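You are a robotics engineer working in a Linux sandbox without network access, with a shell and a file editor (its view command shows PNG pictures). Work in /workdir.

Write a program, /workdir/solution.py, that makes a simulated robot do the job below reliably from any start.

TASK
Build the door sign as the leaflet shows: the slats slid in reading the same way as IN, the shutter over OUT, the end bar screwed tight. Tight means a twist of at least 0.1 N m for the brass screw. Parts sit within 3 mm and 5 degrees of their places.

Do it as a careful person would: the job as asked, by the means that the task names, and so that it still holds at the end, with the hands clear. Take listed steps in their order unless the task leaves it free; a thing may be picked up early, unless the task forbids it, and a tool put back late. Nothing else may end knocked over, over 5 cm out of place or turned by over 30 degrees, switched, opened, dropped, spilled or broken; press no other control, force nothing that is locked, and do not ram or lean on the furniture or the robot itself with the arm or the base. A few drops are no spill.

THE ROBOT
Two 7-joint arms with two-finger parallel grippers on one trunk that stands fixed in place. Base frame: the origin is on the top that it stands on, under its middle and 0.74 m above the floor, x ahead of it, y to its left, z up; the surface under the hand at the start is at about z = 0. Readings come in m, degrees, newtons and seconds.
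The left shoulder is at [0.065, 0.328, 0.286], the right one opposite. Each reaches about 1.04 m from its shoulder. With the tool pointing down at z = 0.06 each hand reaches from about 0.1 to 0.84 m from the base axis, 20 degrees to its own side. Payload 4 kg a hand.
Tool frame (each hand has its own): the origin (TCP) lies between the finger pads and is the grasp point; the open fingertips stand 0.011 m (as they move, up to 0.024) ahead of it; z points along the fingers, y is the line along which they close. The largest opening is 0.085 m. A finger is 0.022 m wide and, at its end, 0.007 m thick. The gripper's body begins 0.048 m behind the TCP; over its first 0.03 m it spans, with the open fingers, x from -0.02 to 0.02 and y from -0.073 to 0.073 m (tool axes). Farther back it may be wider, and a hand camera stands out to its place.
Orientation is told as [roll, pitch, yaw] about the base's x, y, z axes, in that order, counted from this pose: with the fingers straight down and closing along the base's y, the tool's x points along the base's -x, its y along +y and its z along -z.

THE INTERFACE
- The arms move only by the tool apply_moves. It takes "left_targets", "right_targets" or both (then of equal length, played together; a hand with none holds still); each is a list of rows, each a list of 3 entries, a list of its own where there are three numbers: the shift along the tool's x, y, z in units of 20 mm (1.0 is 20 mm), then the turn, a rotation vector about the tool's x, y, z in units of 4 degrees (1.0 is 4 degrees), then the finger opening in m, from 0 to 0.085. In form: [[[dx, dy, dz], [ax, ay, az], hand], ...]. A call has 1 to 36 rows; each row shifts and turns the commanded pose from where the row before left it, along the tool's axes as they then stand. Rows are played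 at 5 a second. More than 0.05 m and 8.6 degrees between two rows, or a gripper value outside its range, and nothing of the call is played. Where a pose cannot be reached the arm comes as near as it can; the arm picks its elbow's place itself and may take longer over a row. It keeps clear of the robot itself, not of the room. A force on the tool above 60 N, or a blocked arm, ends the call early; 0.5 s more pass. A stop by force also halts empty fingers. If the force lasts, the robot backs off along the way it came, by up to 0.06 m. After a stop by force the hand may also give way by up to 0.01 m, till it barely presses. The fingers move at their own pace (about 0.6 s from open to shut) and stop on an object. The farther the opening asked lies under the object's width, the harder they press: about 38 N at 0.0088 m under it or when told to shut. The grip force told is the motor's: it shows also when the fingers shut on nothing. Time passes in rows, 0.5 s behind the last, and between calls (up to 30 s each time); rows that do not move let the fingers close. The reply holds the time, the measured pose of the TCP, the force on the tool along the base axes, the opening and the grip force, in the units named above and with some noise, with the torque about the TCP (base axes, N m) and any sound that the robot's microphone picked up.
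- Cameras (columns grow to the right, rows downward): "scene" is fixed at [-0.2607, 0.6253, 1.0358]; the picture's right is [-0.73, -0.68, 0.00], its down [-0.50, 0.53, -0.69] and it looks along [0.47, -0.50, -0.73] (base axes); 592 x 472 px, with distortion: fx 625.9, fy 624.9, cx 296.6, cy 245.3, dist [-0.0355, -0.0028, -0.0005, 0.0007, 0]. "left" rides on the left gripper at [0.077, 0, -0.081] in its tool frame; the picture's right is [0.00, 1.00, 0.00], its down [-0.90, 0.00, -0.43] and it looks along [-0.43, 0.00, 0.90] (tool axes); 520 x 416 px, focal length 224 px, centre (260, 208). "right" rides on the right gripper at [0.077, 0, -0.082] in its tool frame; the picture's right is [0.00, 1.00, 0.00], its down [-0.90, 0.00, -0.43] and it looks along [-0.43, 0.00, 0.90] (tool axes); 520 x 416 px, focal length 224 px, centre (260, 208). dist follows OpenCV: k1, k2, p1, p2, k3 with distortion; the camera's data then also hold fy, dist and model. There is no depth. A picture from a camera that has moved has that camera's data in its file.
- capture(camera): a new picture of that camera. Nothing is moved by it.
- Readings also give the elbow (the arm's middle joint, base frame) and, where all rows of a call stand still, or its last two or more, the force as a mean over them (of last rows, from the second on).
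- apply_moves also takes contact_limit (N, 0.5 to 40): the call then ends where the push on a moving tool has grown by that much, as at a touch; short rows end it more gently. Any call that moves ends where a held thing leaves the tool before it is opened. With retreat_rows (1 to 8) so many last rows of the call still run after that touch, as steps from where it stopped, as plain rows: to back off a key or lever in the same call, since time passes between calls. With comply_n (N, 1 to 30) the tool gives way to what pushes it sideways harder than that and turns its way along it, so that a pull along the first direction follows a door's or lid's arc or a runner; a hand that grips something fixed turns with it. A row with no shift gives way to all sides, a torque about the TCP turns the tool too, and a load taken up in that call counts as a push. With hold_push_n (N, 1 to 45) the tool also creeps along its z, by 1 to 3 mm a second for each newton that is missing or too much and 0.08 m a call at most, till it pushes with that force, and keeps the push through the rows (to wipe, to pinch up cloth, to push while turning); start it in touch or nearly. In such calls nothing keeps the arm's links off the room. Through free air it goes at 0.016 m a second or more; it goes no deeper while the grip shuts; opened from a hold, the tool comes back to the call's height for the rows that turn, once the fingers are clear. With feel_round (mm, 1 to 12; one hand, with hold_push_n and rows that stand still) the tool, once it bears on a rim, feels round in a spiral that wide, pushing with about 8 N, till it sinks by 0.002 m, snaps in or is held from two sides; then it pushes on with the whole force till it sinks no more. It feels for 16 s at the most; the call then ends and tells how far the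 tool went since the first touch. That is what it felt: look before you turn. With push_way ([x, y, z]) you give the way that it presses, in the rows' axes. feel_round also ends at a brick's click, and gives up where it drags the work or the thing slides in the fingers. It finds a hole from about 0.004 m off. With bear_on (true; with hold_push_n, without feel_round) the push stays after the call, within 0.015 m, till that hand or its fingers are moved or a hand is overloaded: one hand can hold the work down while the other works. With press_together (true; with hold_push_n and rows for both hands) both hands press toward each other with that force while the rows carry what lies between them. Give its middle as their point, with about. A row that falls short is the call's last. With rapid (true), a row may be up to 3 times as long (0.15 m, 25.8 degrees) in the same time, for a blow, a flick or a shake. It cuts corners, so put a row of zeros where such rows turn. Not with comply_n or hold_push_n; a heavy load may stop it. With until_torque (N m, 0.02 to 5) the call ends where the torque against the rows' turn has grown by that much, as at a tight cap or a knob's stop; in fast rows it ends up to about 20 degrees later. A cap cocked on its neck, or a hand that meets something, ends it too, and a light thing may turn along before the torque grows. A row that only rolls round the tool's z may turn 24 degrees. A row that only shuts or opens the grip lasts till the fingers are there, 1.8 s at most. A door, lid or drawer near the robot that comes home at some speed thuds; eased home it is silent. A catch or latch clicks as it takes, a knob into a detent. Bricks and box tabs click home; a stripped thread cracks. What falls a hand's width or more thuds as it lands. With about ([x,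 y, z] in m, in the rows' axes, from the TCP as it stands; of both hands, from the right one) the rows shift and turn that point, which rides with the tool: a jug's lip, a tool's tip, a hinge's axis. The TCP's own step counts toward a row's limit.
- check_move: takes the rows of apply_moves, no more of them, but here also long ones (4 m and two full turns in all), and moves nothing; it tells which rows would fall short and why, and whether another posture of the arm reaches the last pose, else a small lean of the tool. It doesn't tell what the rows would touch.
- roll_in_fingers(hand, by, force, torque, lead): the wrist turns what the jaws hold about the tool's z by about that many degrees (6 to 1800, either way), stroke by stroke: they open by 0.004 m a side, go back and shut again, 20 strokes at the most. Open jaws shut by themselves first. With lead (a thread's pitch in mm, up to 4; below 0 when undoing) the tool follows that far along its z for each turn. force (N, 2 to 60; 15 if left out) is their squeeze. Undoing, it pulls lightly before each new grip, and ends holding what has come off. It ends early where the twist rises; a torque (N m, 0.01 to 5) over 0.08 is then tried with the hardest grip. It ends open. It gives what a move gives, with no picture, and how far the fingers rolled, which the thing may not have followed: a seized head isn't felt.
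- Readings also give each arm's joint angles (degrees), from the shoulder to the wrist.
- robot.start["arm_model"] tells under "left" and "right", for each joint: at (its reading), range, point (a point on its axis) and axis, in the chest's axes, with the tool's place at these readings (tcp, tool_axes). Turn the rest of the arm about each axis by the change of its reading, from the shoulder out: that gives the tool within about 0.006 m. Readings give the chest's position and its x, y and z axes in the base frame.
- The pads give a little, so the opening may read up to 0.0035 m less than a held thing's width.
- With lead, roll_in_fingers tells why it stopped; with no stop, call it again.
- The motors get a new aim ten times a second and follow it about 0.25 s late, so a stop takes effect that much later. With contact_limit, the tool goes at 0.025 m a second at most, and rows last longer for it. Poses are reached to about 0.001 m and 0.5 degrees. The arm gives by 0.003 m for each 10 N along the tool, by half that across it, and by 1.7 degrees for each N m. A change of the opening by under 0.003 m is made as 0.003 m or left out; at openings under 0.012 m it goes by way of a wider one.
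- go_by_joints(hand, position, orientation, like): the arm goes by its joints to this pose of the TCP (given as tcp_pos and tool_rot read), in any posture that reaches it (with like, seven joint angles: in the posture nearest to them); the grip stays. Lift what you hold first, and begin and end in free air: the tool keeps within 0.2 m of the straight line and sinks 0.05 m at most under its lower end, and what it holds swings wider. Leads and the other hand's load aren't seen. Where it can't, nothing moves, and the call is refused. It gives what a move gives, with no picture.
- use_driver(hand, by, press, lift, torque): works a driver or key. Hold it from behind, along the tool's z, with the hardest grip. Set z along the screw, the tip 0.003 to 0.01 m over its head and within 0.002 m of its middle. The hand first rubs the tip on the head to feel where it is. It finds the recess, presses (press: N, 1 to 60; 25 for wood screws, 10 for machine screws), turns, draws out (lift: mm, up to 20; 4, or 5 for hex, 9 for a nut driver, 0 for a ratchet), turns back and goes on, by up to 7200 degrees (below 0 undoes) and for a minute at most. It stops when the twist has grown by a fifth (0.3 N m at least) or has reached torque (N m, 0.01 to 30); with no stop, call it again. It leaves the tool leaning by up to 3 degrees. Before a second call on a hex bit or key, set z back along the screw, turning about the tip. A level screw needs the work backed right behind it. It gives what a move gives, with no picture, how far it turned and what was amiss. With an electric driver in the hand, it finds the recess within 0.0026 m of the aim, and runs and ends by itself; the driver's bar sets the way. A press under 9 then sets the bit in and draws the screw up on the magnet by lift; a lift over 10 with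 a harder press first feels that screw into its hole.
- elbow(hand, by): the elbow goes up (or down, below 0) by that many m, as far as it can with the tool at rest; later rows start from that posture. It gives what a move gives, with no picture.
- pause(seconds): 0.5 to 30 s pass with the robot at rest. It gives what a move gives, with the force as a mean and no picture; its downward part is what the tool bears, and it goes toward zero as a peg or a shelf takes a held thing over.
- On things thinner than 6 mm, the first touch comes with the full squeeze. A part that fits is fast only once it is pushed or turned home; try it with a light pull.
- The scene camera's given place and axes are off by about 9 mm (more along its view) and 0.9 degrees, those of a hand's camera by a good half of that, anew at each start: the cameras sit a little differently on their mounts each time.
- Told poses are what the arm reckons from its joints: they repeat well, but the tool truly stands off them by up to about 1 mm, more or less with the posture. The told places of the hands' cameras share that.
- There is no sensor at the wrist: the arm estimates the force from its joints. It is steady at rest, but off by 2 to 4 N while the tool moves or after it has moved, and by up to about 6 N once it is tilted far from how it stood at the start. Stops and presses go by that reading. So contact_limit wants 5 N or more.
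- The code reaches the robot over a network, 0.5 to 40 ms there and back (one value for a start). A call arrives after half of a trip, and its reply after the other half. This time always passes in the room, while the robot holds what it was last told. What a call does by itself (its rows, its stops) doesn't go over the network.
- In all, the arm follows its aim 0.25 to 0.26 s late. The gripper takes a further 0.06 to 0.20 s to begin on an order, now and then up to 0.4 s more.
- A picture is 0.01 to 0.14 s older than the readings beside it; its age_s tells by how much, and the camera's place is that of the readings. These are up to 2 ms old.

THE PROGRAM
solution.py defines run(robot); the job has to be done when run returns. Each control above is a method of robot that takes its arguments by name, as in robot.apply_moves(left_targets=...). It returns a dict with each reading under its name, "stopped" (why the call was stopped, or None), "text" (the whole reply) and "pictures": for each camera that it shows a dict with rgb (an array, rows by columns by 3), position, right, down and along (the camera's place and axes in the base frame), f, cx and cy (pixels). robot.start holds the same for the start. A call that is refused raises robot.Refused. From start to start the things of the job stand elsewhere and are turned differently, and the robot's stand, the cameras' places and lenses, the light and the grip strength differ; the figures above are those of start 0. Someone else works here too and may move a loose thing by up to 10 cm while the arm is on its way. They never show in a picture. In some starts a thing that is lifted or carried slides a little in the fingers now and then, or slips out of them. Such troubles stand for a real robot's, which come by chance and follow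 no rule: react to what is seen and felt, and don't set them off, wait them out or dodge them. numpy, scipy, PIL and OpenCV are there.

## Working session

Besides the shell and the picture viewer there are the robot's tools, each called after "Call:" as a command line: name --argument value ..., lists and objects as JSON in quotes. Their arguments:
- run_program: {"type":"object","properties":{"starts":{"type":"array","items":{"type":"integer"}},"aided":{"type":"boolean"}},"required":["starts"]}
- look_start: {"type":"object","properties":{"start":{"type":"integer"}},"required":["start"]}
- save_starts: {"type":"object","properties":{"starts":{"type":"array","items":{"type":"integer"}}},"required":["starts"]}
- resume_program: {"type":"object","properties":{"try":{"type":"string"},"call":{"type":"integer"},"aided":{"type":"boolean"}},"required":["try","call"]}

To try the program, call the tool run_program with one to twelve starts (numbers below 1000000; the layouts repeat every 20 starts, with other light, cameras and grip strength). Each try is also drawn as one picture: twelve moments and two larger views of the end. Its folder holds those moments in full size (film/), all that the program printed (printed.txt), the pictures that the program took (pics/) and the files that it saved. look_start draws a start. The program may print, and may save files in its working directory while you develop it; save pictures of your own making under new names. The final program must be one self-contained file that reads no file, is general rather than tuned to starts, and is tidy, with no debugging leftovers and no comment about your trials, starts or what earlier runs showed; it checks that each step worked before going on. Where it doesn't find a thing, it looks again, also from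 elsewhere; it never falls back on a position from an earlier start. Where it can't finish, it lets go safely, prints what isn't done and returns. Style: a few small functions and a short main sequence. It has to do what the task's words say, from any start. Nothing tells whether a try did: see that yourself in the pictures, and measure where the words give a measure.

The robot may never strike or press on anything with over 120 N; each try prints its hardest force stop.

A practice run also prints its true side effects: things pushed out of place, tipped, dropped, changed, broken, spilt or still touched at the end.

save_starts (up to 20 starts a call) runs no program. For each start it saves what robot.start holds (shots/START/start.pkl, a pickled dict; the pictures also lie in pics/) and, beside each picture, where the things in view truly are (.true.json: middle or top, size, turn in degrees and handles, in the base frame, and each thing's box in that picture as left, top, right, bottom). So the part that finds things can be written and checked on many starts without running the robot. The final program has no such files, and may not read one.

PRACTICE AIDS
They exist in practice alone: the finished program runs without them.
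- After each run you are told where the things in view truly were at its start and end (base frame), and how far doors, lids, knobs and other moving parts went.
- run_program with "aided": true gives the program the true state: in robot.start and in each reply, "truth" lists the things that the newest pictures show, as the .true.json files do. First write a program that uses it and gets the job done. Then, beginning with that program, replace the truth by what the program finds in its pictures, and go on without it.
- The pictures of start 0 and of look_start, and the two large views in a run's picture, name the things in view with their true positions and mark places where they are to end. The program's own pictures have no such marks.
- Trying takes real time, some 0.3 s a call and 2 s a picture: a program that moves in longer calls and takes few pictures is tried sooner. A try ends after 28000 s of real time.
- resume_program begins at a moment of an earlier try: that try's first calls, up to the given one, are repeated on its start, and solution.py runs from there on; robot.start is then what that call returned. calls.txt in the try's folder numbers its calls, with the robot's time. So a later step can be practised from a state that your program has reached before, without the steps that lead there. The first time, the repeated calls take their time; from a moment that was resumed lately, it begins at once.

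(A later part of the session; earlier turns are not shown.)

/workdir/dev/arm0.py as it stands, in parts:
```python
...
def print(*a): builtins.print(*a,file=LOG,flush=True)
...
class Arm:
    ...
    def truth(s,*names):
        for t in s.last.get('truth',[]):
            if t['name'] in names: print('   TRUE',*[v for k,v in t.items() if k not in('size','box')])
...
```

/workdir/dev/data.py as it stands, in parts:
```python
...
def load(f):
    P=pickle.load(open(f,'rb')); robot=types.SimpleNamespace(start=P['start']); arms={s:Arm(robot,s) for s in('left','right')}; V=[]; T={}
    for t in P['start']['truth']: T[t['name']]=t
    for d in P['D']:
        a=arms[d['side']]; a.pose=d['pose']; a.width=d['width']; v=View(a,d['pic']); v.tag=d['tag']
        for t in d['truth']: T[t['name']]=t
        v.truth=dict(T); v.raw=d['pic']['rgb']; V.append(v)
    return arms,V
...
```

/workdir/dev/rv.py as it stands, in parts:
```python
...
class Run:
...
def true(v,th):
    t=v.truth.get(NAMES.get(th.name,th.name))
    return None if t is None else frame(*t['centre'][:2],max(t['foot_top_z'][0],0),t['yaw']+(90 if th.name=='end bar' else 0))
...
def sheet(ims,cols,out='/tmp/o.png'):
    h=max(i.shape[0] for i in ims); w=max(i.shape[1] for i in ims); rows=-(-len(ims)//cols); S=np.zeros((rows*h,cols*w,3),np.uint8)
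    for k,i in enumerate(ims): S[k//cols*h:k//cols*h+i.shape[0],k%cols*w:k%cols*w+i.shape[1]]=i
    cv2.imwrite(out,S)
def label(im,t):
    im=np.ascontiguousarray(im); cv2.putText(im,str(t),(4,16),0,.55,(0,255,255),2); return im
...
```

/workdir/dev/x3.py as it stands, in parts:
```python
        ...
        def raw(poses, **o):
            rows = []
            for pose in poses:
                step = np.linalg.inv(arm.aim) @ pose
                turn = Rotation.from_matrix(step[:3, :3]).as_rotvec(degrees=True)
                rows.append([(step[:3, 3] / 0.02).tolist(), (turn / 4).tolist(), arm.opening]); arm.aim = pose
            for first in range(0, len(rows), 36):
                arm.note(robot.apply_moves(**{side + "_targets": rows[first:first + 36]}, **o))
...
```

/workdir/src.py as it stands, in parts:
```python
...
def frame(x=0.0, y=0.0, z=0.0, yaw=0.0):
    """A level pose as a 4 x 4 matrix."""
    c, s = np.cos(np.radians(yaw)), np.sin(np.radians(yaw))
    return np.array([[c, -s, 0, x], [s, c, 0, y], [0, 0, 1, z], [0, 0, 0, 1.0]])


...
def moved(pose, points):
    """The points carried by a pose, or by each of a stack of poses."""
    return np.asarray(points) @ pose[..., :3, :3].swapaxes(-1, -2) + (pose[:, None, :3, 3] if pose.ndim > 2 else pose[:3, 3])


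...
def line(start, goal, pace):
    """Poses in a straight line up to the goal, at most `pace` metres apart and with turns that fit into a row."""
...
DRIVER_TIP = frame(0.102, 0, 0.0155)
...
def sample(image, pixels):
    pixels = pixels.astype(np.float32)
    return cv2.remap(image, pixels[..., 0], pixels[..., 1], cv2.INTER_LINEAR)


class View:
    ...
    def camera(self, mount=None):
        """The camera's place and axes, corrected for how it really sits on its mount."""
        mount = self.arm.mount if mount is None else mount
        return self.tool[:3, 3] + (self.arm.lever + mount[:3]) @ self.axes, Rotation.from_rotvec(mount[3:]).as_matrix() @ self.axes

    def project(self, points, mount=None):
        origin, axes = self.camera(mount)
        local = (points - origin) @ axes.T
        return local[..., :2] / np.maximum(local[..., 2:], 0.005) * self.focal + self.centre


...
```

```bash
cd /workdir; cat dev/p5_job.py; cat dev/x1.py; cat dev/log.py dev/resume.py dev/build.sh dev/lg.sh
```

```text
def nose_depth(board, slat, pose, track):
    """How far the slat's nose lies under the rails of the track; below 0 if it does not."""
    local = np.linalg.inv(board.pose) @ pose
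    x, y, z = min(moved(local, [[slat.low[0], 0, 0], [slat.high[0], 0, 0]]), key=lambda end: end[0])
    return MOUTH - x if abs(y - track) < 0.004 and abs(z - FACE) < 0.005 and abs(local[1, 0]) < 0.1 else -1.0


def start_in_track(hands, slat, track, lift):
    """Sets the slat's nose squarely under the rails and lets go, or else lays the slat aside again."""
    half, board = slat.high[0], hands.board
    depth = min(0.03, half / 2)
    arm, place = hands.fetch(slat, [frame(MOUTH + 0.006 + half, track, FACE + lift) @ slat.grips[0]])
    mouth = arm.tool_for(board.pose @ place)
    if arm.slide(frame(z=0.005) @ mouth, 0.01):
        arm.slide(mouth, 0.002)
    nose = [-half * place[0, 0], 0, 0]
    sag = moved(board.pose @ place, nose) - moved(arm.pose @ arm.held, nose)
    if arm.stopped or sag[2] < -0.0016:
        return hands.put_aside(arm)
    inward = 0.006 + depth
    for _ in range(3):
        arm.slide(frame(*sag) @ arm.tool_for(board.pose @ frame(-inward) @ place), 0.004)
        if hands.dropped(arm):
            return
        view, pose = hands.look(arm), arm.pose @ arm.held
        if not (hands.follow([view]) and hands.steady(arm, view) and nose_depth(board, slat, pose, track) > 0.009):
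            arm.slide(frame(z=-0.001) @ arm.aim)
            arm.slide(frame(*board.pose[:2, 0] * (depth + 0.015)) @ arm.aim, 0.004)
            if not hands.follow([hands.look(arm)]) or nose_depth(board, slat, arm.pose @ arm.held, track) < 0.003:
                hands.put_aside(arm)
                hands.inspect(HOLE, 0)
                return
            break
        if abs(pose[:2, 0] @ board.pose[:2, 1]) < 0.025:
            break
        inward = 0.008 + nose_depth(board, slat, pose, track)
    slat.pose = arm.pose @ arm.held
    arm.release()
    arm.rise(0.06)


def push_home(hands, slat, track, gap):
    """Pushes the slat with the shut fingers over the gap to the closed end, until the bare track begins where it should."""
    home, board = CLOSED_END + 2 * slat.high[0], hands.board
    for _ in range(3):
        arm, start, _ = hands.easiest([board.pose @ frame(home + gap + 0.019, track, FACE + 0.0035 + fingertip(0), yaw) @ pointing() for yaw in (180, 0)])
        hands.reach(arm, frame(z=0.03) @ start, 0.0)
        if arm.slide(start, 0.005, contact_limit=8):
            arm.slide(frame(*board.pose[:2, 0] * -(gap + 0.0105)) @ start, 0.007)
            arm.slide(frame(*board.pose[:2, 0] * 0.005) @ arm.aim)
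        view, xs = hands.inspect(home, track), np.arange(home - 0.008, home + 0.008, 0.0005)
        plane = board.pose @ frame(0, track, FACE + 0.007)
        bare = sum(chart([view], colour, plane, xs, np.arange(-0.007, 0.0071, 0.001)).mean(0) for colour in ("wood", "green"))
        if -0.003 < xs[(bare > 0.5).argmax()] - home < 0.0036:
            return
    raise Unfinished("the " + slat.name + " does not go home")


def slide_in(hands, slat, track):
    for lift in (0.0005, 0.0005, 0.001, 0.0, 0.001, 0.0005):
        start_in_track(hands, slat, track, lift)
        depth = nose_depth(hands.board, slat, slat.pose, track)
        if depth > 0.003:
            slat.fitted, slat.pose = True, None
            return push_home(hands, slat, track, MOUTH - depth - CLOSED_END)
    raise Unfinished("the " + slat.name + " does not enter its track")


def lift_out(hands, bar):
    """Takes a bar that is askew in its pocket by its end, one finger down in the shutter's track, and lays it aside."""
    hands.inspect(HOLE, 0)
    bar.pose = hands.board.pose @ frame(HOLE, 0, POCKET_FLOOR, 90)
    arm, pose, _ = hands.easiest([hands.board.pose @ frame(HOLE, -TRACK, FACE + 0.001 + fingertip(0.02), yaw) @ pointing() for yaw in (90, -90)])
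    hands.reach(arm, frame(z=0.04) @ pose, 0.04)
    if not arm.slide(pose, 0.004, contact_limit=8):
        arm.slide(frame(z=0.002) @ arm.aim)
    arm.grip(0.0)
    arm.load, arm.held = bar, np.linalg.inv(arm.pose) @ bar.pose
    hands.put_aside(arm)


def set_bar(hands, bar):
    for _ in range(5):
        arm, place = hands.fetch(bar, [frame(HOLE, 0, FACE - 0.0003, 90) @ grip for grip in bar.grips], POCKET_FLOOR)
        goal = arm.tool_for(hands.board.pose @ place)
        arm.slide(frame(z=0.014) @ goal, 0.01)
        error = (goal - frame(z=-0.014) @ arm.pose)[:3, 3]
        arm.slide(frame(*error[:2] * 0.7) @ goal, 0.002, contact_limit=6)
        if hands.dropped(arm):
            continue
        if np.linalg.norm((arm.pose - goal)[:2, 3]) > 0.0015 or arm.pose[2, 3] > goal[2, 3] + 0.003:
            hands.put_aside(arm)
            continue
        arm.release()
        if abs(hands.feel(0.04) - BAR_TOP) < 0.0015:
            bar.fitted, bar.pose = True, None
            return
        lift_out(hands, bar)
    raise Unfinished("the end bar is not in its pocket")


def stand_screw(hands, screw):
    """Drops the screw into the bar's hole, feeling for it before letting go."""
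    offsets = [(0, 0), (2, 0), (-2, 0), (0, 2), (0, -2), (2, 2), (-2, -2), (2, -2), (-2, 2), (4, 0), (-4, 0)]
    for _ in range(5):
        arm, place = hands.fetch(screw, [frame(HOLE, 0, BAR_TOP, yaw) @ SCREW_STANDING @ SCREW_GRIP for yaw in range(90, 271, 30)], BAR_TOP)
        rim = arm.tool_for(hands.board.pose @ place)
        arm.travel(frame(z=0.012) @ rim)
        for offset in offsets:
            aim = frame(*moved(frame(yaw=heading(rim)), [*offset, 0]) / 1000) @ rim
            arm.slide(frame(z=0.003) @ aim, 0.004)
            arm.slide(frame(z=-0.0085) @ aim, 0.002, contact_limit=6)
            entered = arm.pose[2, 3] < rim[2, 3] - 0.005
            if entered or arm.width < screw.width - 0.003:
                break
            arm.slide(frame(z=0.004) @ arm.aim)
        if entered or arm.width < screw.width - 0.003:
            arm.release()
            arm.rise(0.1)
            hands.inspect(HOLE, 0)
            if 0.029 < hands.feel(0.04) < 0.037:
                screw.fitted, screw.pose = True, None
                return
            screw.pose = hands.board.pose @ frame(HOLE)
            hands.find(screw)
        else:
            hands.put_aside(arm)
    raise Unfinished("the screw is not in its hole")


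def straddle(hands):
    """Sets the open fingers on the bar on both sides of the screw's head, clear of the slat's end; returns the arm."""
    for _ in range(3):
        arm, pose, _ = hands.easiest([hands.board.pose @ frame(HOLE + 0.006, 0, BAR_TOP + fingertip(0.02), yaw) @ pointing() for yaw in (0, 180)])
        hands.reach(arm, frame(z=0.03) @ pose, 0.02)
        if arm.slide(frame(z=0.004) @ pose, 0.005, contact_limit=8):
            arm.slide(frame(z=-0.003) @ pose, 0.001, contact_limit=5)
        if abs(arm.pose[2, 3] - pose[2, 3]) < 0.0015:
            return arm
        hands.inspect(HOLE, 0)
    raise Unfinished("the fingers do not get to the screw's head")


def roll_down(hands):
    """Rolls the screw between the fingertips, which pass just above the slats, until it resists or sinks out of their reach."""
    arm, stalls = straddle(hands), 0
    start = arm.at(*arm.polar(hands.board.pose @ frame(HOLE))[:2], arm.pose[2, 3] + 0.0021, 90)
    arm.slide(frame(z=0.004) @ arm.aim)
    for _ in range(20):
        arm.travel(frame(z=0.001) @ start)
        arm.slide(start)
        arm.note(hands.robot.roll_in_fingers(hand=arm.side, by=180, force=15, torque=0.08))
        arm.aim, arm.adrift = arm.pose, True
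        stalls += arm.reply["fingers rolled"] < 30
        if stalls == 2:
            break
    hands.inspect(HOLE, 0)


def twist(hands):
    """Turns the head in four short strokes with the hardest grip; tells in how many it withstood the test torque."""
    arm, axis, firm = straddle(hands), hands.board.pose @ frame(HOLE), 0

    def turned(pose, angles):
        return [axis @ frame(yaw=angle) @ np.linalg.inv(axis) @ pose for angle in angles]

    stroke = turned(arm.aim, range(14, -19, -4))
    for _ in range(4):
        arm.slide(frame(z=0.002) @ arm.aim)
        arm.slide(frame(z=0.002) @ stroke[0])
        arm.slide(stroke[0])
        arm.grip(0.0)
        arm.play(stroke[1:], until_torque=TEST_TORQUE)
        if "torque" in str(arm.stopped) and arm.width > 0.009:
            arm.play(turned(arm.aim, (-3, -6)))
            firm += 1
        arm.grip(0.018)
    hands.inspect(HOLE, 0)
    return firm


def tighten(hands):
    for _ in range(3):
        roll_down(hands)
        firm = [twist(hands) for _ in range(3)]
        while len(firm) < 9:
            firm.append(twist(hands))
            if sum(firm[-2:]) >= 6 and hands.feel(0.037) < 0.031:
                return
    raise Unfinished("the screw does not get tight")


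def run(robot):
    hands = Hands(robot)
    _, name, hours, shutter, bar, screw, driver = hands.things
    steps = [("find the parts", hands.survey),
             ("make room at the board's mouth", hands.clear_lane),
             ("slide in the name slat", lambda: slide_in(hands, name, TRACK)),
             ("slide in the hours slat", lambda: slide_in(hands, hours, 0.0)),
             ("slide the shutter over OUT", lambda: slide_in(hands, shutter, -TRACK)),
             ("set the end bar", lambda: set_bar(hands, bar)),
             ("put in the screw", lambda: stand_screw(hands, screw)),
             ("tighten the screw", lambda: tighten(hands)),
             ("make sure that the shutter still covers OUT", lambda: push_home(hands, shutter, -TRACK, 0.012))]
    try:
        while steps:
            steps[0][1]()
            steps.pop(0)
    except (Unfinished, robot.Refused) as reason:
        print(f"Stopped: {reason}. Not done:", ", ".join(what for what, _ in steps))
    hands.withdraw()


def trial(hands):
    driver, board = hands.things[6], hands.board
    goal = lambda yaw: frame(HOLE, 0, 0.03, yaw) @ DRIVER_STANDING @ DRIVER_GRIP
    left = hands.arms[0]
    hands.arms = [left]
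    ef = {yaw: hands.bench.effort(left, board.pose @ goal(yaw), driver) for yaw in range(0, 360, 15)}
    log(_s(goal(0)), {k: round(v, 1) for k, v in ef.items()})
    goals = [goal(yaw) for yaw in ef if max(ef[(yaw + d) % 360] for d in range(-45, 46, 15)) < 1.5]
    arm, place = hands.fetch(driver, goals)
    _show(arm, 'fetched')
    over = arm.tool_for(board.pose @ place)
    side = frame(*board.pose[:2, 1] * 0.02) @ over
    arm.slide(frame(z=0.012) @ side, 0.01); hands.look(arm)
    arm.slide(frame(z=-0.008) @ side, 0.002, contact_limit=6); _show(arm, 'touch'); log('tip', _p(np.linalg.inv(board.pose) @ arm.pose @ arm.held @ DRIVER_TIP)); hands.look(arm)
    arm.slide(frame(z=0.012) @ side, 0.004)
    arm.slide(frame(z=0.005) @ over, 0.004); hands.look(arm)
    arm.slide(frame(z=-0.006) @ over, 0.002, contact_limit=6); _show(arm, 'touch'); log('tip', _p(np.linalg.inv(board.pose) @ arm.pose @ arm.held @ DRIVER_TIP)); hands.look(arm)
    arm.slide(frame(z=0.012) @ over, 0.004)
    hands.put_aside(arm)
    hands.look(arm)


import builtins, pickle, time, traceback
_L = open('log.txt', 'w'); _T = {}; _N = [0]; _D = [0]; _V = []; _H = []; _NOW = [0]
_NAMES = {'board': 'door sign board', 'screw': 'brass screw', 'screwdriver': 'cross screwdriver'}
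def log(*a): builtins.print('%4d %4.0f' % (_N[0], _NOW[0]), ' ' * _D[0], *a, file=_L, flush=True)
def _p(p): return '(%.1f,%.1f,%.1f,%.1f%s)' % (*p[:3, 3] * 1e3, heading(p), ' p%.0f' % np.degrees(np.arcsin(p[2, 0])) if abs(p[2, 0]) > .02 else '')
def _s(x):
    if isinstance(x, (Thing,)): return x.name
    if isinstance(x, Arm): return x.side[0].upper()
    if isinstance(x, View): return 'v%d' % x.n
    if isinstance(x, Hands): return ''
    if isinstance(x, np.ndarray): return _p(x) if x.shape == (4, 4) else str(np.round(x, 3).tolist())
    if isinstance(x, (float, np.floating)): return '%.4g' % x
    if isinstance(x, (list, tuple)): return '[' + ','.join(map(_s, x)) + ']' if len(x) < 5 else '[%d]' % len(x)
    return str(x)
def _true(th):
    t = _T.get(_NAMES.get(th.name, th.name))
    if t: return frame(*t['centre'], t['yaw'] + (90 if th.name == 'end bar' else 0))
def _err(th):
    T = _true(th)
    if T is None or th.pose is None: return '' if th.pose is None else _p(th.pose)
    d = np.linalg.inv(th.pose @ frame(.011 * (th.top < .005))) @ T
    return _p(th.pose) + ' true' + _p(d) + (' standing' if th.top > .02 else '') + ' tilt%s' % _T[_NAMES.get(th.name, th.name)].get('tilt')
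def _wrap(owner, name, enter=True, extra=None):
    f = getattr(owner, name) if owner else globals()[name]
    def g(*a, **k):
        head = name + ' ' + ' '.join(_s(x) for x in a)
        if enter: log(head)
        _D[0] += 1
        try: r = f(*a, **k)
        finally: _D[0] -= 1
        if r is not None or extra: log(name if enter else head, '->', _s(r), extra(*a) if extra else '')
        return r
    setattr(owner, name, g) if owner else globals().__setitem__(name, g)
def _inboard():
    B = _true(_H[0].board)
    return '' if B is None else ' '.join(th.name[:2] + _p(np.linalg.inv(frame(*B[:2, 3], 0, heading(B))) @ _true(th)) for th in _H[0].things[1:] if _true(th) is not None and np.linalg.norm((_true(th) - B)[:2, 3]) < .17)
def _heldtrue(h, arm, v):
    T = _true(arm.load); P = arm.pose @ arm.held
    return (_s([screw_length(v) * 1e3, screw_length(arm.reference) * 1e3]) if arm.load.name == 'screw' else '') + str(np.round(creep(arm.reference, v, arm.load, arm.held), 2).tolist()) + ('' if T is None else ' true' + _p(np.linalg.inv(P) @ T) + ' tilt %s' % _T[_NAMES.get(arm.load.name, arm.load.name)].get('tilt'))
_wrap(Hands, 'close_on', False, lambda h, a, *r: 'w%.1f f%.1f' % (a.width * 1e3, a.reply[a.side + '_gripper_force']))
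for _n in ('survey', 'find', 'pick', 'carry', 'lower', 'put_aside', 'fetch', 'feel', 'clear_lane'): _wrap(Hands, _n)
_wrap(Hands, 'inspect', False, lambda *a: _inboard())
_wrap(Hands, 'calibrate', True, lambda h, a: _s(a.mount * 1e3) + _err(h.board))
_wrap(Hands, 'locate', False, lambda h, v, th, *a: _err(th))
_wrap(Hands, 'confirm', False, lambda h, v, th: 's%.2f ' % _SH[-1] + _err(th))
_wrap(Hands, 'follow', False, lambda h, v: 's%.2f ' % max(_SH[-8:]) + _err(h.board))
_wrap(Hands, 'steady', False, _heldtrue)
_wrap(Hands, 'detour', False)
_route = Bench.route
def _route2(b, arm, goal):
    r = _route(b, arm, goal)
    if r[0].any() or r[1]: log('route', _s(r))
    return r
Bench.route = _route2
for _n in ('start_in_track', 'push_home', 'set_bar', 'lift_out', 'stand_screw', 'tighten', 'roll_down', 'twist'): _wrap(None, _n)
_hole = dark_spot
def dark_spot(v, p, *a):
    r = _hole(v, p, *a); log('hole', _s(v), None if r is None else _s(r * 1e3)); return r
_SH = []; _refine = refine
def refine(*a, **k):
    r = _refine(*a, **k); _SH.append(r[1]); return r
_look = Hands.look
def _look2(h, arm):
    v = _look(h, arm); v.n = _N[0]
    _V.append(dict(n=v.n, side=arm.side, pose=arm.pose, width=arm.width, mount=arm.mount, lever=arm.lever, held=arm.held, load=arm.load and arm.load.name, truth=dict(_T), poses={t.name: t.pose for t in h.things}))
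    pickle.dump(_V, open('views.pkl', 'wb')); return v
Hands.look = _look2
_init = Hands.__init__
def _init2(h, robot): _init(h, robot); _H.append(h)
Hands.__init__ = _init2
_play = Arm.play
def _play2(arm, poses, **k):
    n0 = _N[0]; r = _play(arm, poses, **k)
    if _N[0] - n0 > -(-len(poses) // 36) and r: log('settled', _s((arm.pose - arm.aim)[:3, 3] * 1e3))
    if not r and 'torque' in str(arm.stopped): log('firm', 'w%.1f' % (arm.width * 1e3), arm.reply[arm.side + '_gripper_force'], arm.reply[arm.side + '_moment'][2])
    elif not r and 'as much as was asked' in str(arm.stopped): log('touch', arm.side[0], _s(np.round((arm.pose - poses[-1])[:3, 3] * 1e3, 1)), 'tip %.1f' % ((arm.pose[2, 3] - fingertip(arm.width)) * 1e3), 'w%.1f' % (arm.width * 1e3))
    elif not r: log('!', arm.side[0], 'wanted', _p(poses[-1]), 'at', _p(arm.pose), 'w%.1f' % (arm.width * 1e3), arm.stopped, np.round(arm.reply[arm.side + '_joint angles']).astype(int).tolist() if not arm.stopped else '')
    return r
Arm.play = _play2
class _Robot:
    def __init__(self, robot): self.r, self.start, self.Refused = robot, robot.start, robot.Refused
    def __getattr__(self, name):
        def call(**k):
            r = getattr(self.r, name)(**k); _N[0] += 1; _NOW[0] = r.get('time', _NOW[0])
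            for t in r.get('truth') or (): _T[t['name']] = t
            if name == 'roll_in_fingers': log('roll', r.get('fingers rolled'), 'xyz', r[k['hand'] + '_tcp_pos'], 'q7', r[k['hand'] + '_joint angles'][6], r['stopped'] or '', *[l for l in r['text'].split('\n') if 'sound' in l][:3])
            return r
        return call
_run = run
def run(robot):
    for t in robot.start.get('truth') or (): _T[t['name']] = t
    try: _run(_Robot(robot))
    except Exception: log(traceback.format_exc()); raise
    log('END', _inboard())


import json as _json, glob as _glob, types as _types
def _restore(robot):
    """Rebuilds the program's state from an earlier logged try."""
    cfg = _json.load(open('/workdir/dev/resume.json'))
    runs = cfg['runs']
    start = int(runs[0].split('start')[1].split('_')[0])
    first = pickle.load(open('/workdir/shots/%d/start.pkl' % (start % 20), 'rb'))
    real = robot.start
    robot.start = {**first, **{k: v for k, v in real.items() if k != 'pictures'}}
    hands = Hands(robot)
    d = '/workdir/runs/' + runs[0]
    V = pickle.load(open(d + '/views.pkl', 'rb'))
    files = [f for f in sorted(_glob.glob(d + '/pics/*.png'), key=lambda f: int(f.split('/')[-1].split('_')[0])) if not f.split('/')[-1].startswith('000_')][-len(V):]
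    past = [v for v in V if v['n'] <= cfg['call']]
    for arm in hands.arms:
        mine = [v for v in past if v['side'] == arm.side]
        arm.mount, arm.lever = mine[-1]['mount'], mine[-1]['lever']
        arm.opening = 0.0 if arm.width < 0.002 else arm.width
        arm.parked = arm.polar(arm.pose)[0] < 0.19
    views = []
    k = next(i for i, v in enumerate(V) if v['poses']['screw'] is not None)
    for v, f in zip(V[:k], files):
        j = _json.load(open(f[:-4] + '.json')); j = j.get('camera', j) if isinstance(j.get('camera'), dict) else j
        j['rgb'] = cv2.imread(f)[..., ::-1].copy()
        views.append(View(_types.SimpleNamespace(pose=v['pose'], width=v['width'], mount=V[k]['mount'] * 0, lever=v['lever'], load=None), j))
    T = [v['truth']['cross screwdriver'] for v in past if 'cross screwdriver' in v['truth']][-1]
    for v in V: v['poses'].setdefault('screwdriver', frame(*T['centre'][:2], 0, T['yaw']))
    for t in hands.things: t.pose = V[k]['poses'][t.name]
    hands.bench = Bench(views, hands.things, hands.arms)
    for t in hands.things:
        t.pose = past[-1]['poses'][t.name]
        t.fitted = t.pose is None or t.name in cfg.get('fitted', ())
        if t.fitted: t.pose = None
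    hands.arms = [arm for arm in hands.arms if arm.polar(hands.board.pose)[0] < 0.85]
    _N[0] = cfg['call']
    return hands
def _show(arm, tag=''):
    r = arm.reply
    log(tag, _p(arm.pose), 'tip %.2f' % ((arm.pose[2, 3] - fingertip(arm.width)) * 1e3), 'err', _s((arm.pose - arm.aim)[:3, 3] * 1e3), 'F', r[arm.side + '_ft_force'], 'M', r[arm.side + '_moment'], 'w%.1f' % (arm.width * 1e3), r[arm.side + '_gripper_force'], 'q7', r[arm.side + '_joint angles'][6], (r['stopped'] or '')[:60])
def run(robot):
    for t in robot.start.get('truth') or (): _T[t['name']] = t
    hands = _restore(_Robot(robot))
    try: trial(hands)
    except Exception: log(traceback.format_exc())
    log('END', _inboard())
#!/bin/bash
cd /workdir; cat dev/p[0-9]_*.py > src.py; cat src.py > solution.py; for h in "$@"; do cat dev/$h.py >> solution.py; done; python -m py_compile solution.py
#!/bin/bash
# lg.sh RUN from to : compact log
awk -v a=${2:-0} -v b=${3:-99999} '$1>=a && $1<=b' /workdir/runs/$1/log.txt | sed -E 's/; the commanded pose.*//; s/\((right|left) hand\)//; s/-0\.0([,)])/0\1/g; s/\.0([,)])/\1/g; s/the force on the tool changed by as much as was asked/TOUCH/; s/ +/ /g; s/^ //; s/ -> True/ OK/; s/ -> False/ NO/' | cut -c1-${W:-170}
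```

```bash
cd /workdir; W=220 dev/lg.sh 046_start19 364 420; cat /tmp/tip.py; cat dev/rv.py; ls runs/046_start19 runs/046_start19/film
```

```text
364 0 (78,0,211.5,0.0 p-35) {0: inf, 15: 0, 30: 0, 45: 0, 60: 0, 75: 0, 90: 0, 105: 0, 120: 0, 135: 0, 150: np.float64(0.1), 165: np.float64(0.5), 180: inf, 195: np.float64(0.3), 210: np.float64(0), 225: np.float64(16.9)
364 0 fetch screwdriver [5]
364 0 detour screwdriver [5] -> [0.9042,L,(-49.4,0,27.7,180.0 p-20),(447.3,-63.4,0,60)] 
364 0 pick L screwdriver (-49.4,0,27.7,180.0 p-20)
366 706 locate [v366] screwdriver [0.244, 0.227] 0.13 OK (246,226.6,0,155) true(1.9,0.5,15,0) tilt0
366 706 confirm v366 screwdriver OK s0.73 (246,226.6,0,155) true(2,0.5,15,0) tilt0
368 707 confirm v368 screwdriver OK s0.51 (244.8,226.8,0,155.3) true(0.8,0.2,15,-0.3) tilt0
371 710 confirm v371 screwdriver OK s0.39 (245.8,227,0,155.4) true(1.6,0.8,15,-0.4) tilt0
371 710 close_on L screwdriver (-49.4,0,27.7,180.0 p-20) OK w33.1 f21.1
371 710 pick OK 
371 710 carry L (447.3,-63.4,0,60)
373 716 carry OK 
373 716 lower L (447.3,-63.4,0,60)
377 721 pick L screwdriver (-79.5,0,23.5,0.0 p55)
379 728 locate [v379] screwdriver [0.447, -0.063] 0.13 OK (447.6,-61,0,59.4) true(0.2,-0.3,15,0.6) tilt0
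379 728 confirm v379 screwdriver OK s0.79 (447.6,-61,0,59.4) true(0.2,-0.3,15,0.6) tilt0
381 730 settled [0.331, 0.537, -1.53]
382 730 confirm v382 screwdriver OK s0.63 (446.6,-61.7,0,59.5) true(1.3,-0.8,15,0.5) tilt0
385 734 confirm v385 screwdriver OK s0.58 (447.9,-59.4,0,59) true(-0.5,-0.4,15,0) tilt2
385 734 close_on L screwdriver (-79.5,0,23.5,0.0 p55) OK w33.5 f20.5
385 734 pick OK 
385 734 carry L (242,-65.7,130.7,-32.2 p-90)
385 734 route [[0, 0, 0, 0, 0.0],True]
387 738 carry OK 
388 738 confirm v388 board OK s0.93 (207.6,27.1,0,-62.7) true(0.8,1.2,12,-0.3) tilt0
388 738 steady L v388 OK [[-3.25, 0.35], [1.75, 0.22], [1.25, 0.66], [-0.5, 0.11], [-7.75, -0.01]] true(-1,-0.7,14.8,-1.4 p55) tilt 56
388 738 fetch -> [L,(77.8,-13.4,132,139.5 p-90)] 
388 738 fetched (252.9,-45.9,190.7,57.8) tip 167.44 err [-0.501, 0.38, -0.872] F [-0.6, -2.3, 0.2] M [0.31, -0.28, -0.13] w32.4 20.8 q7 -107.8 
391 744 touch l [-0.3, -0.2, 7.8] tip 189.3 w32.0
391 744 touch (260.9,-20.2,212.6,57.7 p-35) tip 189.30 err [0, 0, 0.0] F [-0.5, -0.1, 0.7] M [0.06, -0.3, 0.16] w32.0 20.8 q7 -57.0 stopped in row 8 : the force on the tool changed 
391 744 tip (69.3,19.9,29.8,159.7 p-90)
396 749 touch l [0.1, -0.6, 10.2] tip 193.7 w32.0
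396 749 touch (243.5,-29.8,217,57.7 p-35) tip 193.70 err [0, 0, 0.0] F [-1.3, -0.1, 1.1] M [-0.01, -0.32, 0.13] w32.0 21.2 q7 -59.7 stopped in row 3 : the force on the tool changed 
396 749 tip (69.8,0.1,34.2,159.7 p-90)
398 750 put_aside L
398 750 carry L (417.6,-62.9,0,60)
398 750 route [[0.05, 0, 0, 0, 0.0],False]
400 753 ! l wanted (243.4,-29.2,206.8,57.3 p-35) at (244.4,-29.6,216.4,57.4 p-35) w32.0 None [51, 18, 19, 117, -50, 58, -58]
400 753 carry OK 
400 753 lower L (417.6,-62.9,0,60)
401 756 ! l wanted (377.2,-132.8,44.5,60.0 p55) at (301.3,-85.8,161.3,59.3 p1) w53.8 stopped in row 11 : the force on the tool passed its limit at 60 N (the readings are from after the stop)
403 759 settled [-2, 0.7, 2.2]
404 759 END na(-19.2,36.3,22,-1) ho(-19.2,0,22,0) sh(-59.5,-35.2,27,-180) en(70.2,0,18,90) sc(70.2,0,17,-77) sc(118.4,11.8,118,-175)
import sys; sys.path.insert(0,'dev')
from rv import *
R=Run('046_start19'); ims=[]
for n in (385,388,390,392,395,397):
    v=R[n]; t=v.truth['cross screwdriver']; c=np.array(t['centre']); a=np.array([np.cos(np.radians(t['yaw']))*np.cos(np.radians(t['tilt'])),np.sin(np.radians(t['yaw']))*np.cos(np.radians(t['tilt'])),-np.sin(np.radians(t['tilt']))]); T=c+a*.102
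    held=R[388].d['held']; E=(v.tool@held@DRIVER_TIP)[:3,3]; E2=E.copy(); E2[2]=T[2]
    p=driver_tip(v,E2); print(n,'nominal',(E-T)*1e3,'found',(p-T)*1e3,v.project(p),v.project(T), dark_spot(v,v.poses['board']@frame(HOLE,0,.029),.0052) if n>385 else '')
    u=v.project(p); corner=v.project(E2).round().astype(int)-(22,25)
    im=cv2.resize(v.raw[corner[1]:corner[1]+60,corner[0]:corner[0]+45,::-1],None,fx=6,fy=6,interpolation=cv2.INTER_CUBIC)
    cv2.circle(im,tuple(((u-corner+.5)*6).astype(int).tolist()),2,(0,0,255),-1); cv2.circle(im,tuple(((v.project(T)-corner+.5)*6).astype(int).tolist()),2,(0,255,0),-1); ims.append(label(im,n))
sheet(ims,6)
import pickle,glob,sys,types,json,os
sys.path.insert(0,'/workdir')
from src import *
np.set_printoptions(suppress=True,precision=1,linewidth=200)
NAMES={'board':'door sign board','screw':'brass screw','screwdriver':'cross screwdriver'}
class Run:
    def __init__(s,name):
        s.dir='/workdir/runs/'+name; s.V=pickle.load(open(s.dir+'/views.pkl','rb'))
        s.files=[f for f in sorted(glob.glob(s.dir+'/pics/*.png'),key=lambda f:int(os.path.basename(f).split('_')[0])) if not os.path.basename(f).startswith('000_')]
        s.files=s.files[-len(s.V):]
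        s.index={v['n']:i for i,v in enumerate(s.V)}
    def __getitem__(s,n):
        d=s.V[s.index[n]]; f=s.files[s.index[n]]; assert d['side'] in f
        j=json.load(open(f[:-4]+'.json')); j=j.get('camera',j) if isinstance(j.get('camera'),dict) else j
        j['rgb']=cv2.imread(f)[...,::-1].copy()
        a=types.SimpleNamespace(pose=d['pose'],width=d['width'],mount=d['mount'],lever=d['lever'],held=d['held'],side=d['side'],load=d['load'] and [t for t in things() if t.name==d['load']][0])
        v=View(a,j); v.raw=j['rgb']; v.d=d; v.n=n; v.poses=d['poses']; v.truth=d['truth']; return v
def true(v,th):
    t=v.truth.get(NAMES.get(th.name,th.name))
    return None if t is None else frame(*t['centre'][:2],max(t['foot_top_z'][0],0),t['yaw']+(90 if th.name=='end bar' else 0))
def draw(v,solids,pose,k=2,span=3,im=None):
    im=cv2.resize(v.raw[...,::-1],None,fx=k,fy=k,interpolation=cv2.INTER_CUBIC) if im is None else im
    pts,nr=outline(v,solids,pose)
    for u in v.project(moved(pose,pts)): cv2.circle(im,tuple(int(x) for x in np.round((u+.5)*k-.5)),0,(0,0,255),-1)
    pts,nr,seen=edges(v,types.SimpleNamespace(solids=solids,marks=()),pose,span); k_=~np.isnan(seen); pts,nr,seen=pts[k_],nr[k_],seen[k_]; u=v.project(moved(pose,pts)); u=u+nr*(seen-(u*nr).sum(1))[:,None]
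    for x in u: cv2.circle(im,tuple(int(y) for y in np.round((x+.5)*k-.5)),0,(0,255,0),-1)
    return im
def sheet(ims,cols,out='/tmp/o.png'):
    h=max(i.shape[0] for i in ims); w=max(i.shape[1] for i in ims); rows=-(-len(ims)//cols); S=np.zeros((rows*h,cols*w,3),np.uint8)
    for k,i in enumerate(ims): S[k//cols*h:k//cols*h+i.shape[0],k%cols*w:k%cols*w+i.shape[1]]=i
    cv2.imwrite(out,S)
def label(im,t):
    im=np.ascontiguousarray(im); cv2.putText(im,str(t),(4,16),0,.55,(0,255,255),2); return im
def hands_of(run, n):
    R=Run(run); start=int(run.split('start')[1].split('_')[0])
    first=pickle.load(open('/workdir/shots/%d/start.pkl'%(start%20),'rb'))
    h=Hands(types.SimpleNamespace(start=first))
    k=next((i for i,v in enumerate(R.V) if v['poses']['screw'] is not None),len(R.V))
    for t in h.things:
        t.pose=R.V[k]['poses'][t.name] if k<len(R.V) else frame(*R.V[-1]['truth'][NAMES.get(t.name,t.name)]['centre'][:2],0,R.V[-1]['truth'][NAMES.get(t.name,t.name)]['yaw']+90*(t.name=='end bar'))
    h.arms=[a for a in h.arms if a.polar(h.board.pose)[0]<.85]
    views=[R[v['n']] for v in R.V[:k] if v['side'] in [a.side for a in h.arms]]
    h.bench=Bench(views,h.things,h.arms)
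    last=[v for v in R.V if v['n']<=n][-1]
    if last['poses']['screw'] is not None:
        for t in h.things: t.pose=last['poses'][t.name]; t.fitted=t.pose is None
    return h
def plan_pic(h, extra=(), out='/tmp/o.png'):
    b=h.bench; im=np.dstack([255*(b.low>0)]*3).astype(np.uint8); im[b.tall<0]=(0,0,160); im=cv2.resize(im,None,fx=3,fy=3,interpolation=0)
    px=lambda p:np.round(b.cells(np.array(p))*3).astype(np.int32)
    for t in h.things:
        if t.pose is not None:
            cv2.polylines(im,[cv2.convexHull(px(moved(t.pose,t.box())))],True,(255,0,0),2); cv2.putText(im,t.name[:4],tuple(px(t.pose[:3,3]).tolist()),0,.4,(0,128,0),1)
    for p in moved(h.board.pose,LANE): cv2.circle(im,tuple(px(p).tolist()),1,(0,160,255),-1)
    for a in h.arms:
        for r in (.05,.25,.71): cv2.circle(im,tuple(px([*a.base,0]).tolist()),int(r/b.STEP*3),(200,0,200),1)
    for P in extra: cv2.polylines(im,[cv2.convexHull(px(moved(P,h.board.box())))],True,(0,200,0),1); cv2.circle(im,tuple(px(moved(P,[.2,0,0])).tolist()),4,(0,200,0),-1)
    im=im[::-1]; cv2.imwrite(out,im[100:950,100:950]); return im
if __name__=='__main__':
    R=Run(sys.argv[1]); k=float(sys.argv[2]); ns=[int(a) for a in sys.argv[3:]]
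    sheet([label(cv2.resize(R[n].raw[...,::-1],None,fx=k,fy=k,interpolation=cv2.INTER_CUBIC if k>1 else cv2.INTER_AREA),n) for n in ns],min(len(ns),max(1,int(1600/(520*k)))))
runs/046_start19:
calls.txt
film
film.png
log.txt
pics
printed.txt
solution.py
views.pkl

runs/046_start19/film:
00_702s.png
01_702s.png
02_702s.png
03_742s.png
04_742s.png
05_742s.png
06_742s.png
07_742s.png
08_742s.png
09_759s.png
10_759s.png
11_759s.png
```

```bash
cd /workdir; cat > /tmp/t2.py <<'E'
import sys; sys.path.insert(0,'dev')
from rv import *
R=Run('046_start19'); ims=[]
print([v['n'] for v in R.V])
for n in (385,388,390,392,395,397):
    v=R[n]; t=v.truth['cross screwdriver']; print(n,t)
    held=R[388].d['held']; E=(v.tool@held@DRIVER_TIP)[:3,3]
    u=v.project(E).round().astype(int); print(u, (E-v.camera()[0])@v.camera()[1].T)
    im=cv2.resize(v.raw[max(u[1]-30,0):u[1]+45,u[0]-35:u[0]+35,::-1],None,fx=7,fy=7,interpolation=cv2.INTER_LANCZOS4)
    ims.append(label(im,n))
sheet(ims,3)
E
python3 /tmp/t2.py
```

```text
[366, 368, 371, 379, 382, 385, 388, 390, 392, 395, 397, 404]
385 {'name': 'cross screwdriver', 'centre': [0.448, -0.06, 0.015], 'size': [0.204, 0.034, 0.031], 'yaw': 59.0, 'tilt': 2, 'foot_top_z': [-0.001, 0.032], 'handles': [[0.419, -0.109, 0.015]]}
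[267  68] [ 0.  -0.1  0.2]
388 {'name': 'cross screwdriver', 'centre': [0.275, -0.013, 0.121], 'size': [0.204, 0.034, 0.031], 'yaw': 57.0, 'tilt': 56, 'foot_top_z': [0.027, 0.214], 'handles': [[0.257, -0.04, 0.167]]}
[268  68] [ 0.  -0.1  0.2]
390 {'name': 'cross screwdriver', 'centre': [0.258, -0.026, 0.139], 'size': [0.204, 0.034, 0.031], 'yaw': 48.0, 'tilt': 88, 'foot_top_z': [0.036, 0.241], 'handles': [[0.256, -0.028, 0.195]]}
[268  68] [ 0.  -0.1  0.2]
392 {'name': 'cross screwdriver', 'centre': [0.258, -0.026, 0.128], 'size': [0.204, 0.034, 0.031], 'yaw': 48.0, 'tilt': 88, 'foot_top_z': [0.026, 0.231], 'handles': [[0.256, -0.028, 0.185]]}
[268  68] [ 0.  -0.1  0.2]
395 {'name': 'cross screwdriver', 'centre': [0.24, -0.035, 0.134], 'size': [0.204, 0.034, 0.031], 'yaw': 48.0, 'tilt': 88, 'foot_top_z': [0.031, 0.237], 'handles': [[0.238, -0.037, 0.19]]}
[268  68] [ 0.  -0.1  0.2]
397 {'name': 'cross screwdriver', 'centre': [0.241, -0.035, 0.132], 'size': [0.204, 0.034, 0.031], 'yaw': 49.0, 'tilt': 88, 'foot_top_z': [0.03, 0.235], 'handles': [[0.239, -0.037, 0.189]]}
[268  68] [ 0.  -0.1  0.2]
```

View /tmp/o.png

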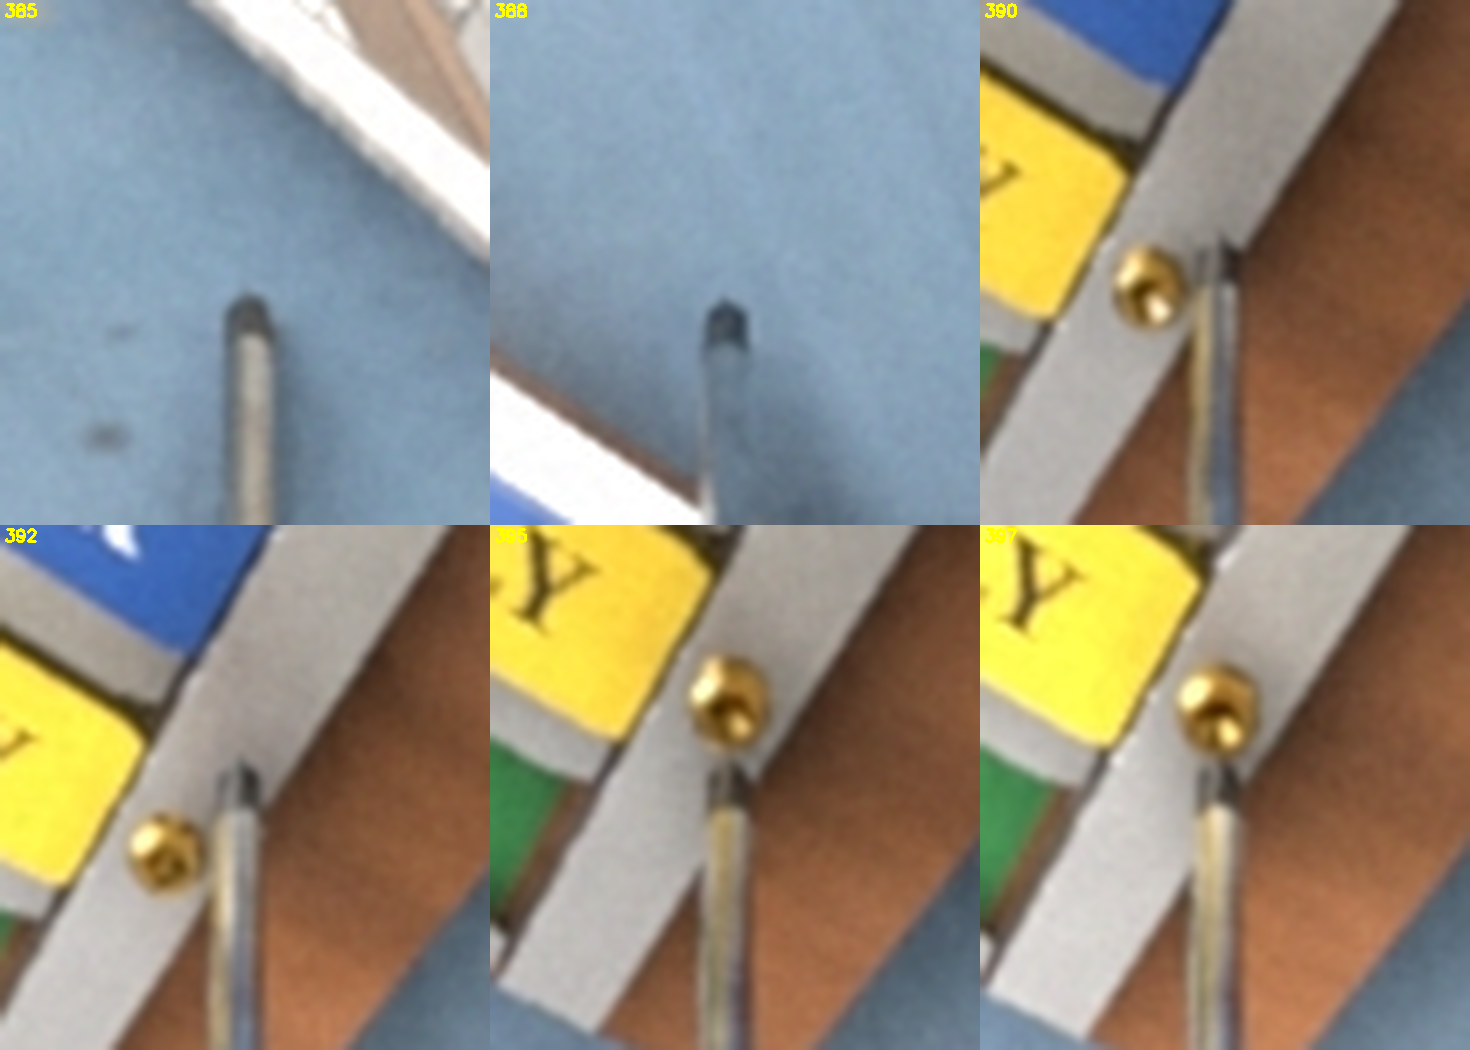

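```bash
cd /workdir; cat > /tmp/t3.py <<'E'
import sys; sys.path.insert(0,'dev')
from rv import *
R=Run('046_start19'); ims=[]
for n in (366,368,379,382):
    v=R[n]; t=v.truth['cross screwdriver']; print(n,t)
    P=frame(*t['centre'][:2],0.0155,t['yaw'])
    xs=np.arange(-0.115,0.115,0.0002); ys=np.arange(0.02,-0.02,-0.0002)
    grid=moved(P,np.stack([*np.meshgrid(xs,ys),np.zeros((len(ys),len(xs)))],-1))
    im=sample(v.raw[...,::-1].copy(),v.project(grid))
    for x in (-.102,0,.09,.102): cv2.line(im,(int((x+.115)/.0002),0),(int((x+.115)/.0002),40),(0,0,255),1)
    ims.append(label(im,n))
sheet(ims,1)
E
python3 /tmp/t3.py
```

```text
366 {'name': 'cross screwdriver', 'centre': [0.244, 0.227, 0.015], 'size': [0.204, 0.034, 0.031], 'yaw': 155.0, 'tilt': 0, 'foot_top_z': [0.0, 0.031], 'handles': [[0.295, 0.203, 0.015]]}
368 {'name': 'cross screwdriver', 'centre': [0.244, 0.227, 0.015], 'size': [0.204, 0.034, 0.031], 'yaw': 155.0, 'tilt': 0, 'foot_top_z': [0.0, 0.031], 'handles': [[0.295, 0.203, 0.015]]}
379 {'name': 'cross screwdriver', 'centre': [0.448, -0.061, 0.015], 'size': [0.204, 0.034, 0.031], 'yaw': 60.0, 'tilt': 0, 'foot_top_z': [0.0, 0.031], 'handles': [[0.419, -0.109, 0.015]]}
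382 {'name': 'cross screwdriver', 'centre': [0.448, -0.061, 0.015], 'size': [0.204, 0.034, 0.031], 'yaw': 60.0, 'tilt': 0, 'foot_top_z': [0.0, 0.031], 'handles': [[0.419, -0.109, 0.015]]}
```

View /tmp/o.png

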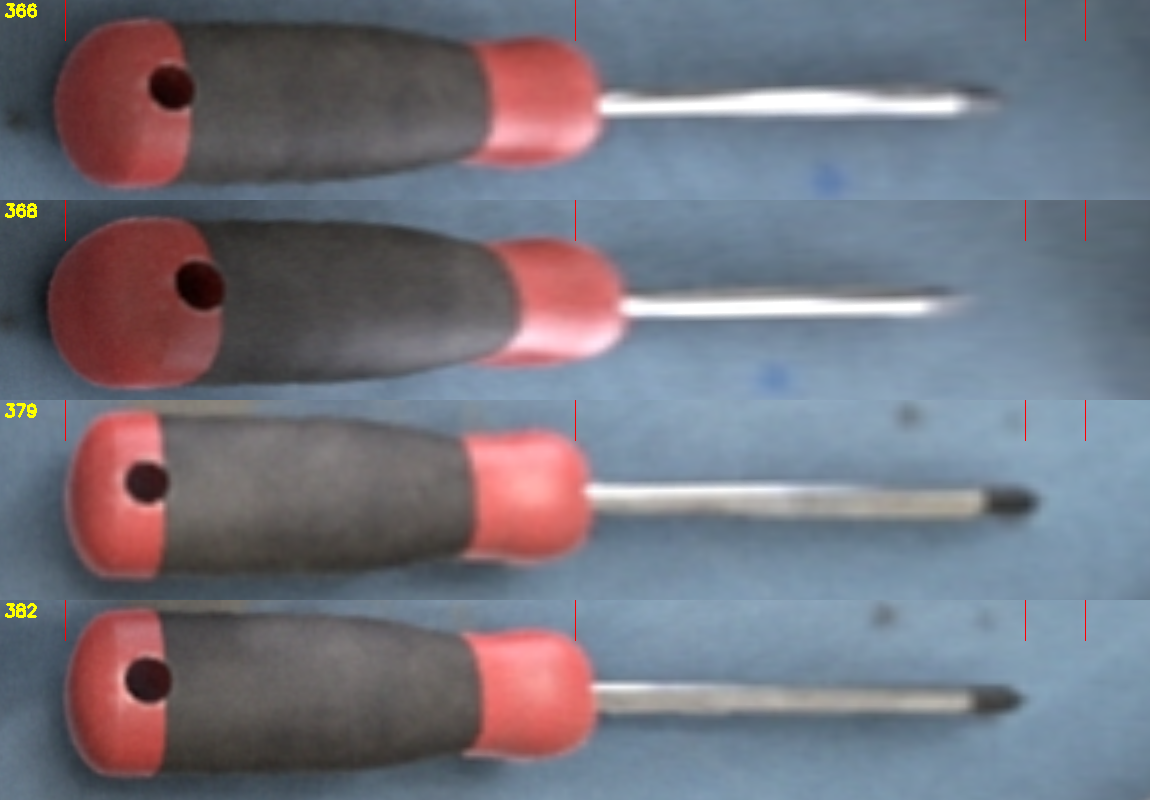

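```bash
cd /workdir; cat > /tmp/t4.py <<'E'
import sys; sys.path.insert(0,'dev')
from rv import *
R=Run('046_start19'); ims=[]
A=[];b=[]
for n,x in ((366,1002),(368,972),(379,1040),(382,1024)):
    v=R[n]; t=v.truth['cross screwdriver']
    P=frame(*t['centre'][:2],0,t['yaw']); c=moved(np.linalg.inv(P),v.camera()[0]); p=np.array([x*.0002-.115,0,.0155])
    d=(p-c)[[0,2]]; d/=np.linalg.norm(d); nrm=np.array([-d[1],d[0]]); A.append(nrm); b.append(nrm@p[[0,2]]); print(n,c*1e3,p*1e3, 'z at x=102:', (c[2]+d[1]/d[0]*(.102-c[0]))*1e3)
print(np.linalg.lstsq(np.array(A),np.array(b),rcond=None)[0]*1e3)
E
python3 /tmp/t4.py; python3 - <<'E'
import json,glob
for s in range(20):
    f=glob.glob('/workdir/shots/%d/pics/*scene*.true.json'%s)+glob.glob('/workdir/shots/%d/*scene*.true.json'%s)
    j=json.load(open(f[0])); L=j if isinstance(j,list) else j.get('things',j)
    for t in L:
        if 'screwdriver' in t['name']: print(s,t['centre'],t['yaw'],t['size'],t.get('tilt'))
E
```

```text
366 [-148.2   -5.   167. ] [85.4  0.  15.5] z at x=102: 4.730947033779021
368 [-150.4   -5.1  110.4] [79.4  0.  15.5] z at x=102: 6.164797352213508
379 [-108.5    4.4  217.3] [93.   0.  15.5] z at x=102: 6.487873690227408
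382 [-106.2    5.1  160.2] [89.8  0.  15.5] z at x=102: 6.491787882186295
[102.7   5.4]
0 [0.218, 0.29, 0.015] -156.0 [0.204, 0.034, 0.031] 0
2 [0.351, 0.273, 0.015] 121.0 [0.204, 0.034, 0.031] 0
3 [0.227, 0.342, 0.015] 176.0 [0.204, 0.034, 0.031] 0
4 [0.234, 0.342, 0.015] -144.0 [0.204, 0.034, 0.031] 0
5 [0.221, 0.203, 0.015] 174.0 [0.204, 0.034, 0.031] 0
6 [0.237, 0.31, 0.015] -168.0 [0.204, 0.034, 0.031] 0
7 [0.231, 0.215, 0.015] 158.0 [0.204, 0.034, 0.031] 0
8 [0.268, 0.346, 0.015] -145.0 [0.204, 0.034, 0.031] 0
9 [0.295, 0.234, 0.015] 180.0 [0.204, 0.034, 0.031] 0
10 [0.32, 0.297, 0.015] 179.0 [0.204, 0.034, 0.031] 0
11 [0.381, 0.303, 0.015] 178.0 [0.204, 0.034, 0.031] 0
12 [0.241, 0.289, 0.015] -156.0 [0.204, 0.034, 0.031] 0
13 [0.312, 0.301, 0.015] 177.0 [0.204, 0.034, 0.031] 0
14 [0.222, 0.342, 0.015] -148.0 [0.204, 0.034, 0.031] 0
15 [0.271, 0.269, 0.015] -155.0 [0.204, 0.034, 0.031] 0
16 [0.264, 0.299, 0.015] -179.0 [0.204, 0.034, 0.031] 0
17 [0.278, 0.261, 0.015] 177.0 [0.204, 0.034, 0.031] 0
18 [0.32, 0.295, 0.015] 176.0 [0.204, 0.034, 0.031] 0
19 [0.244, 0.227, 0.015] 155.0 [0.204, 0.034, 0.031] 0
```

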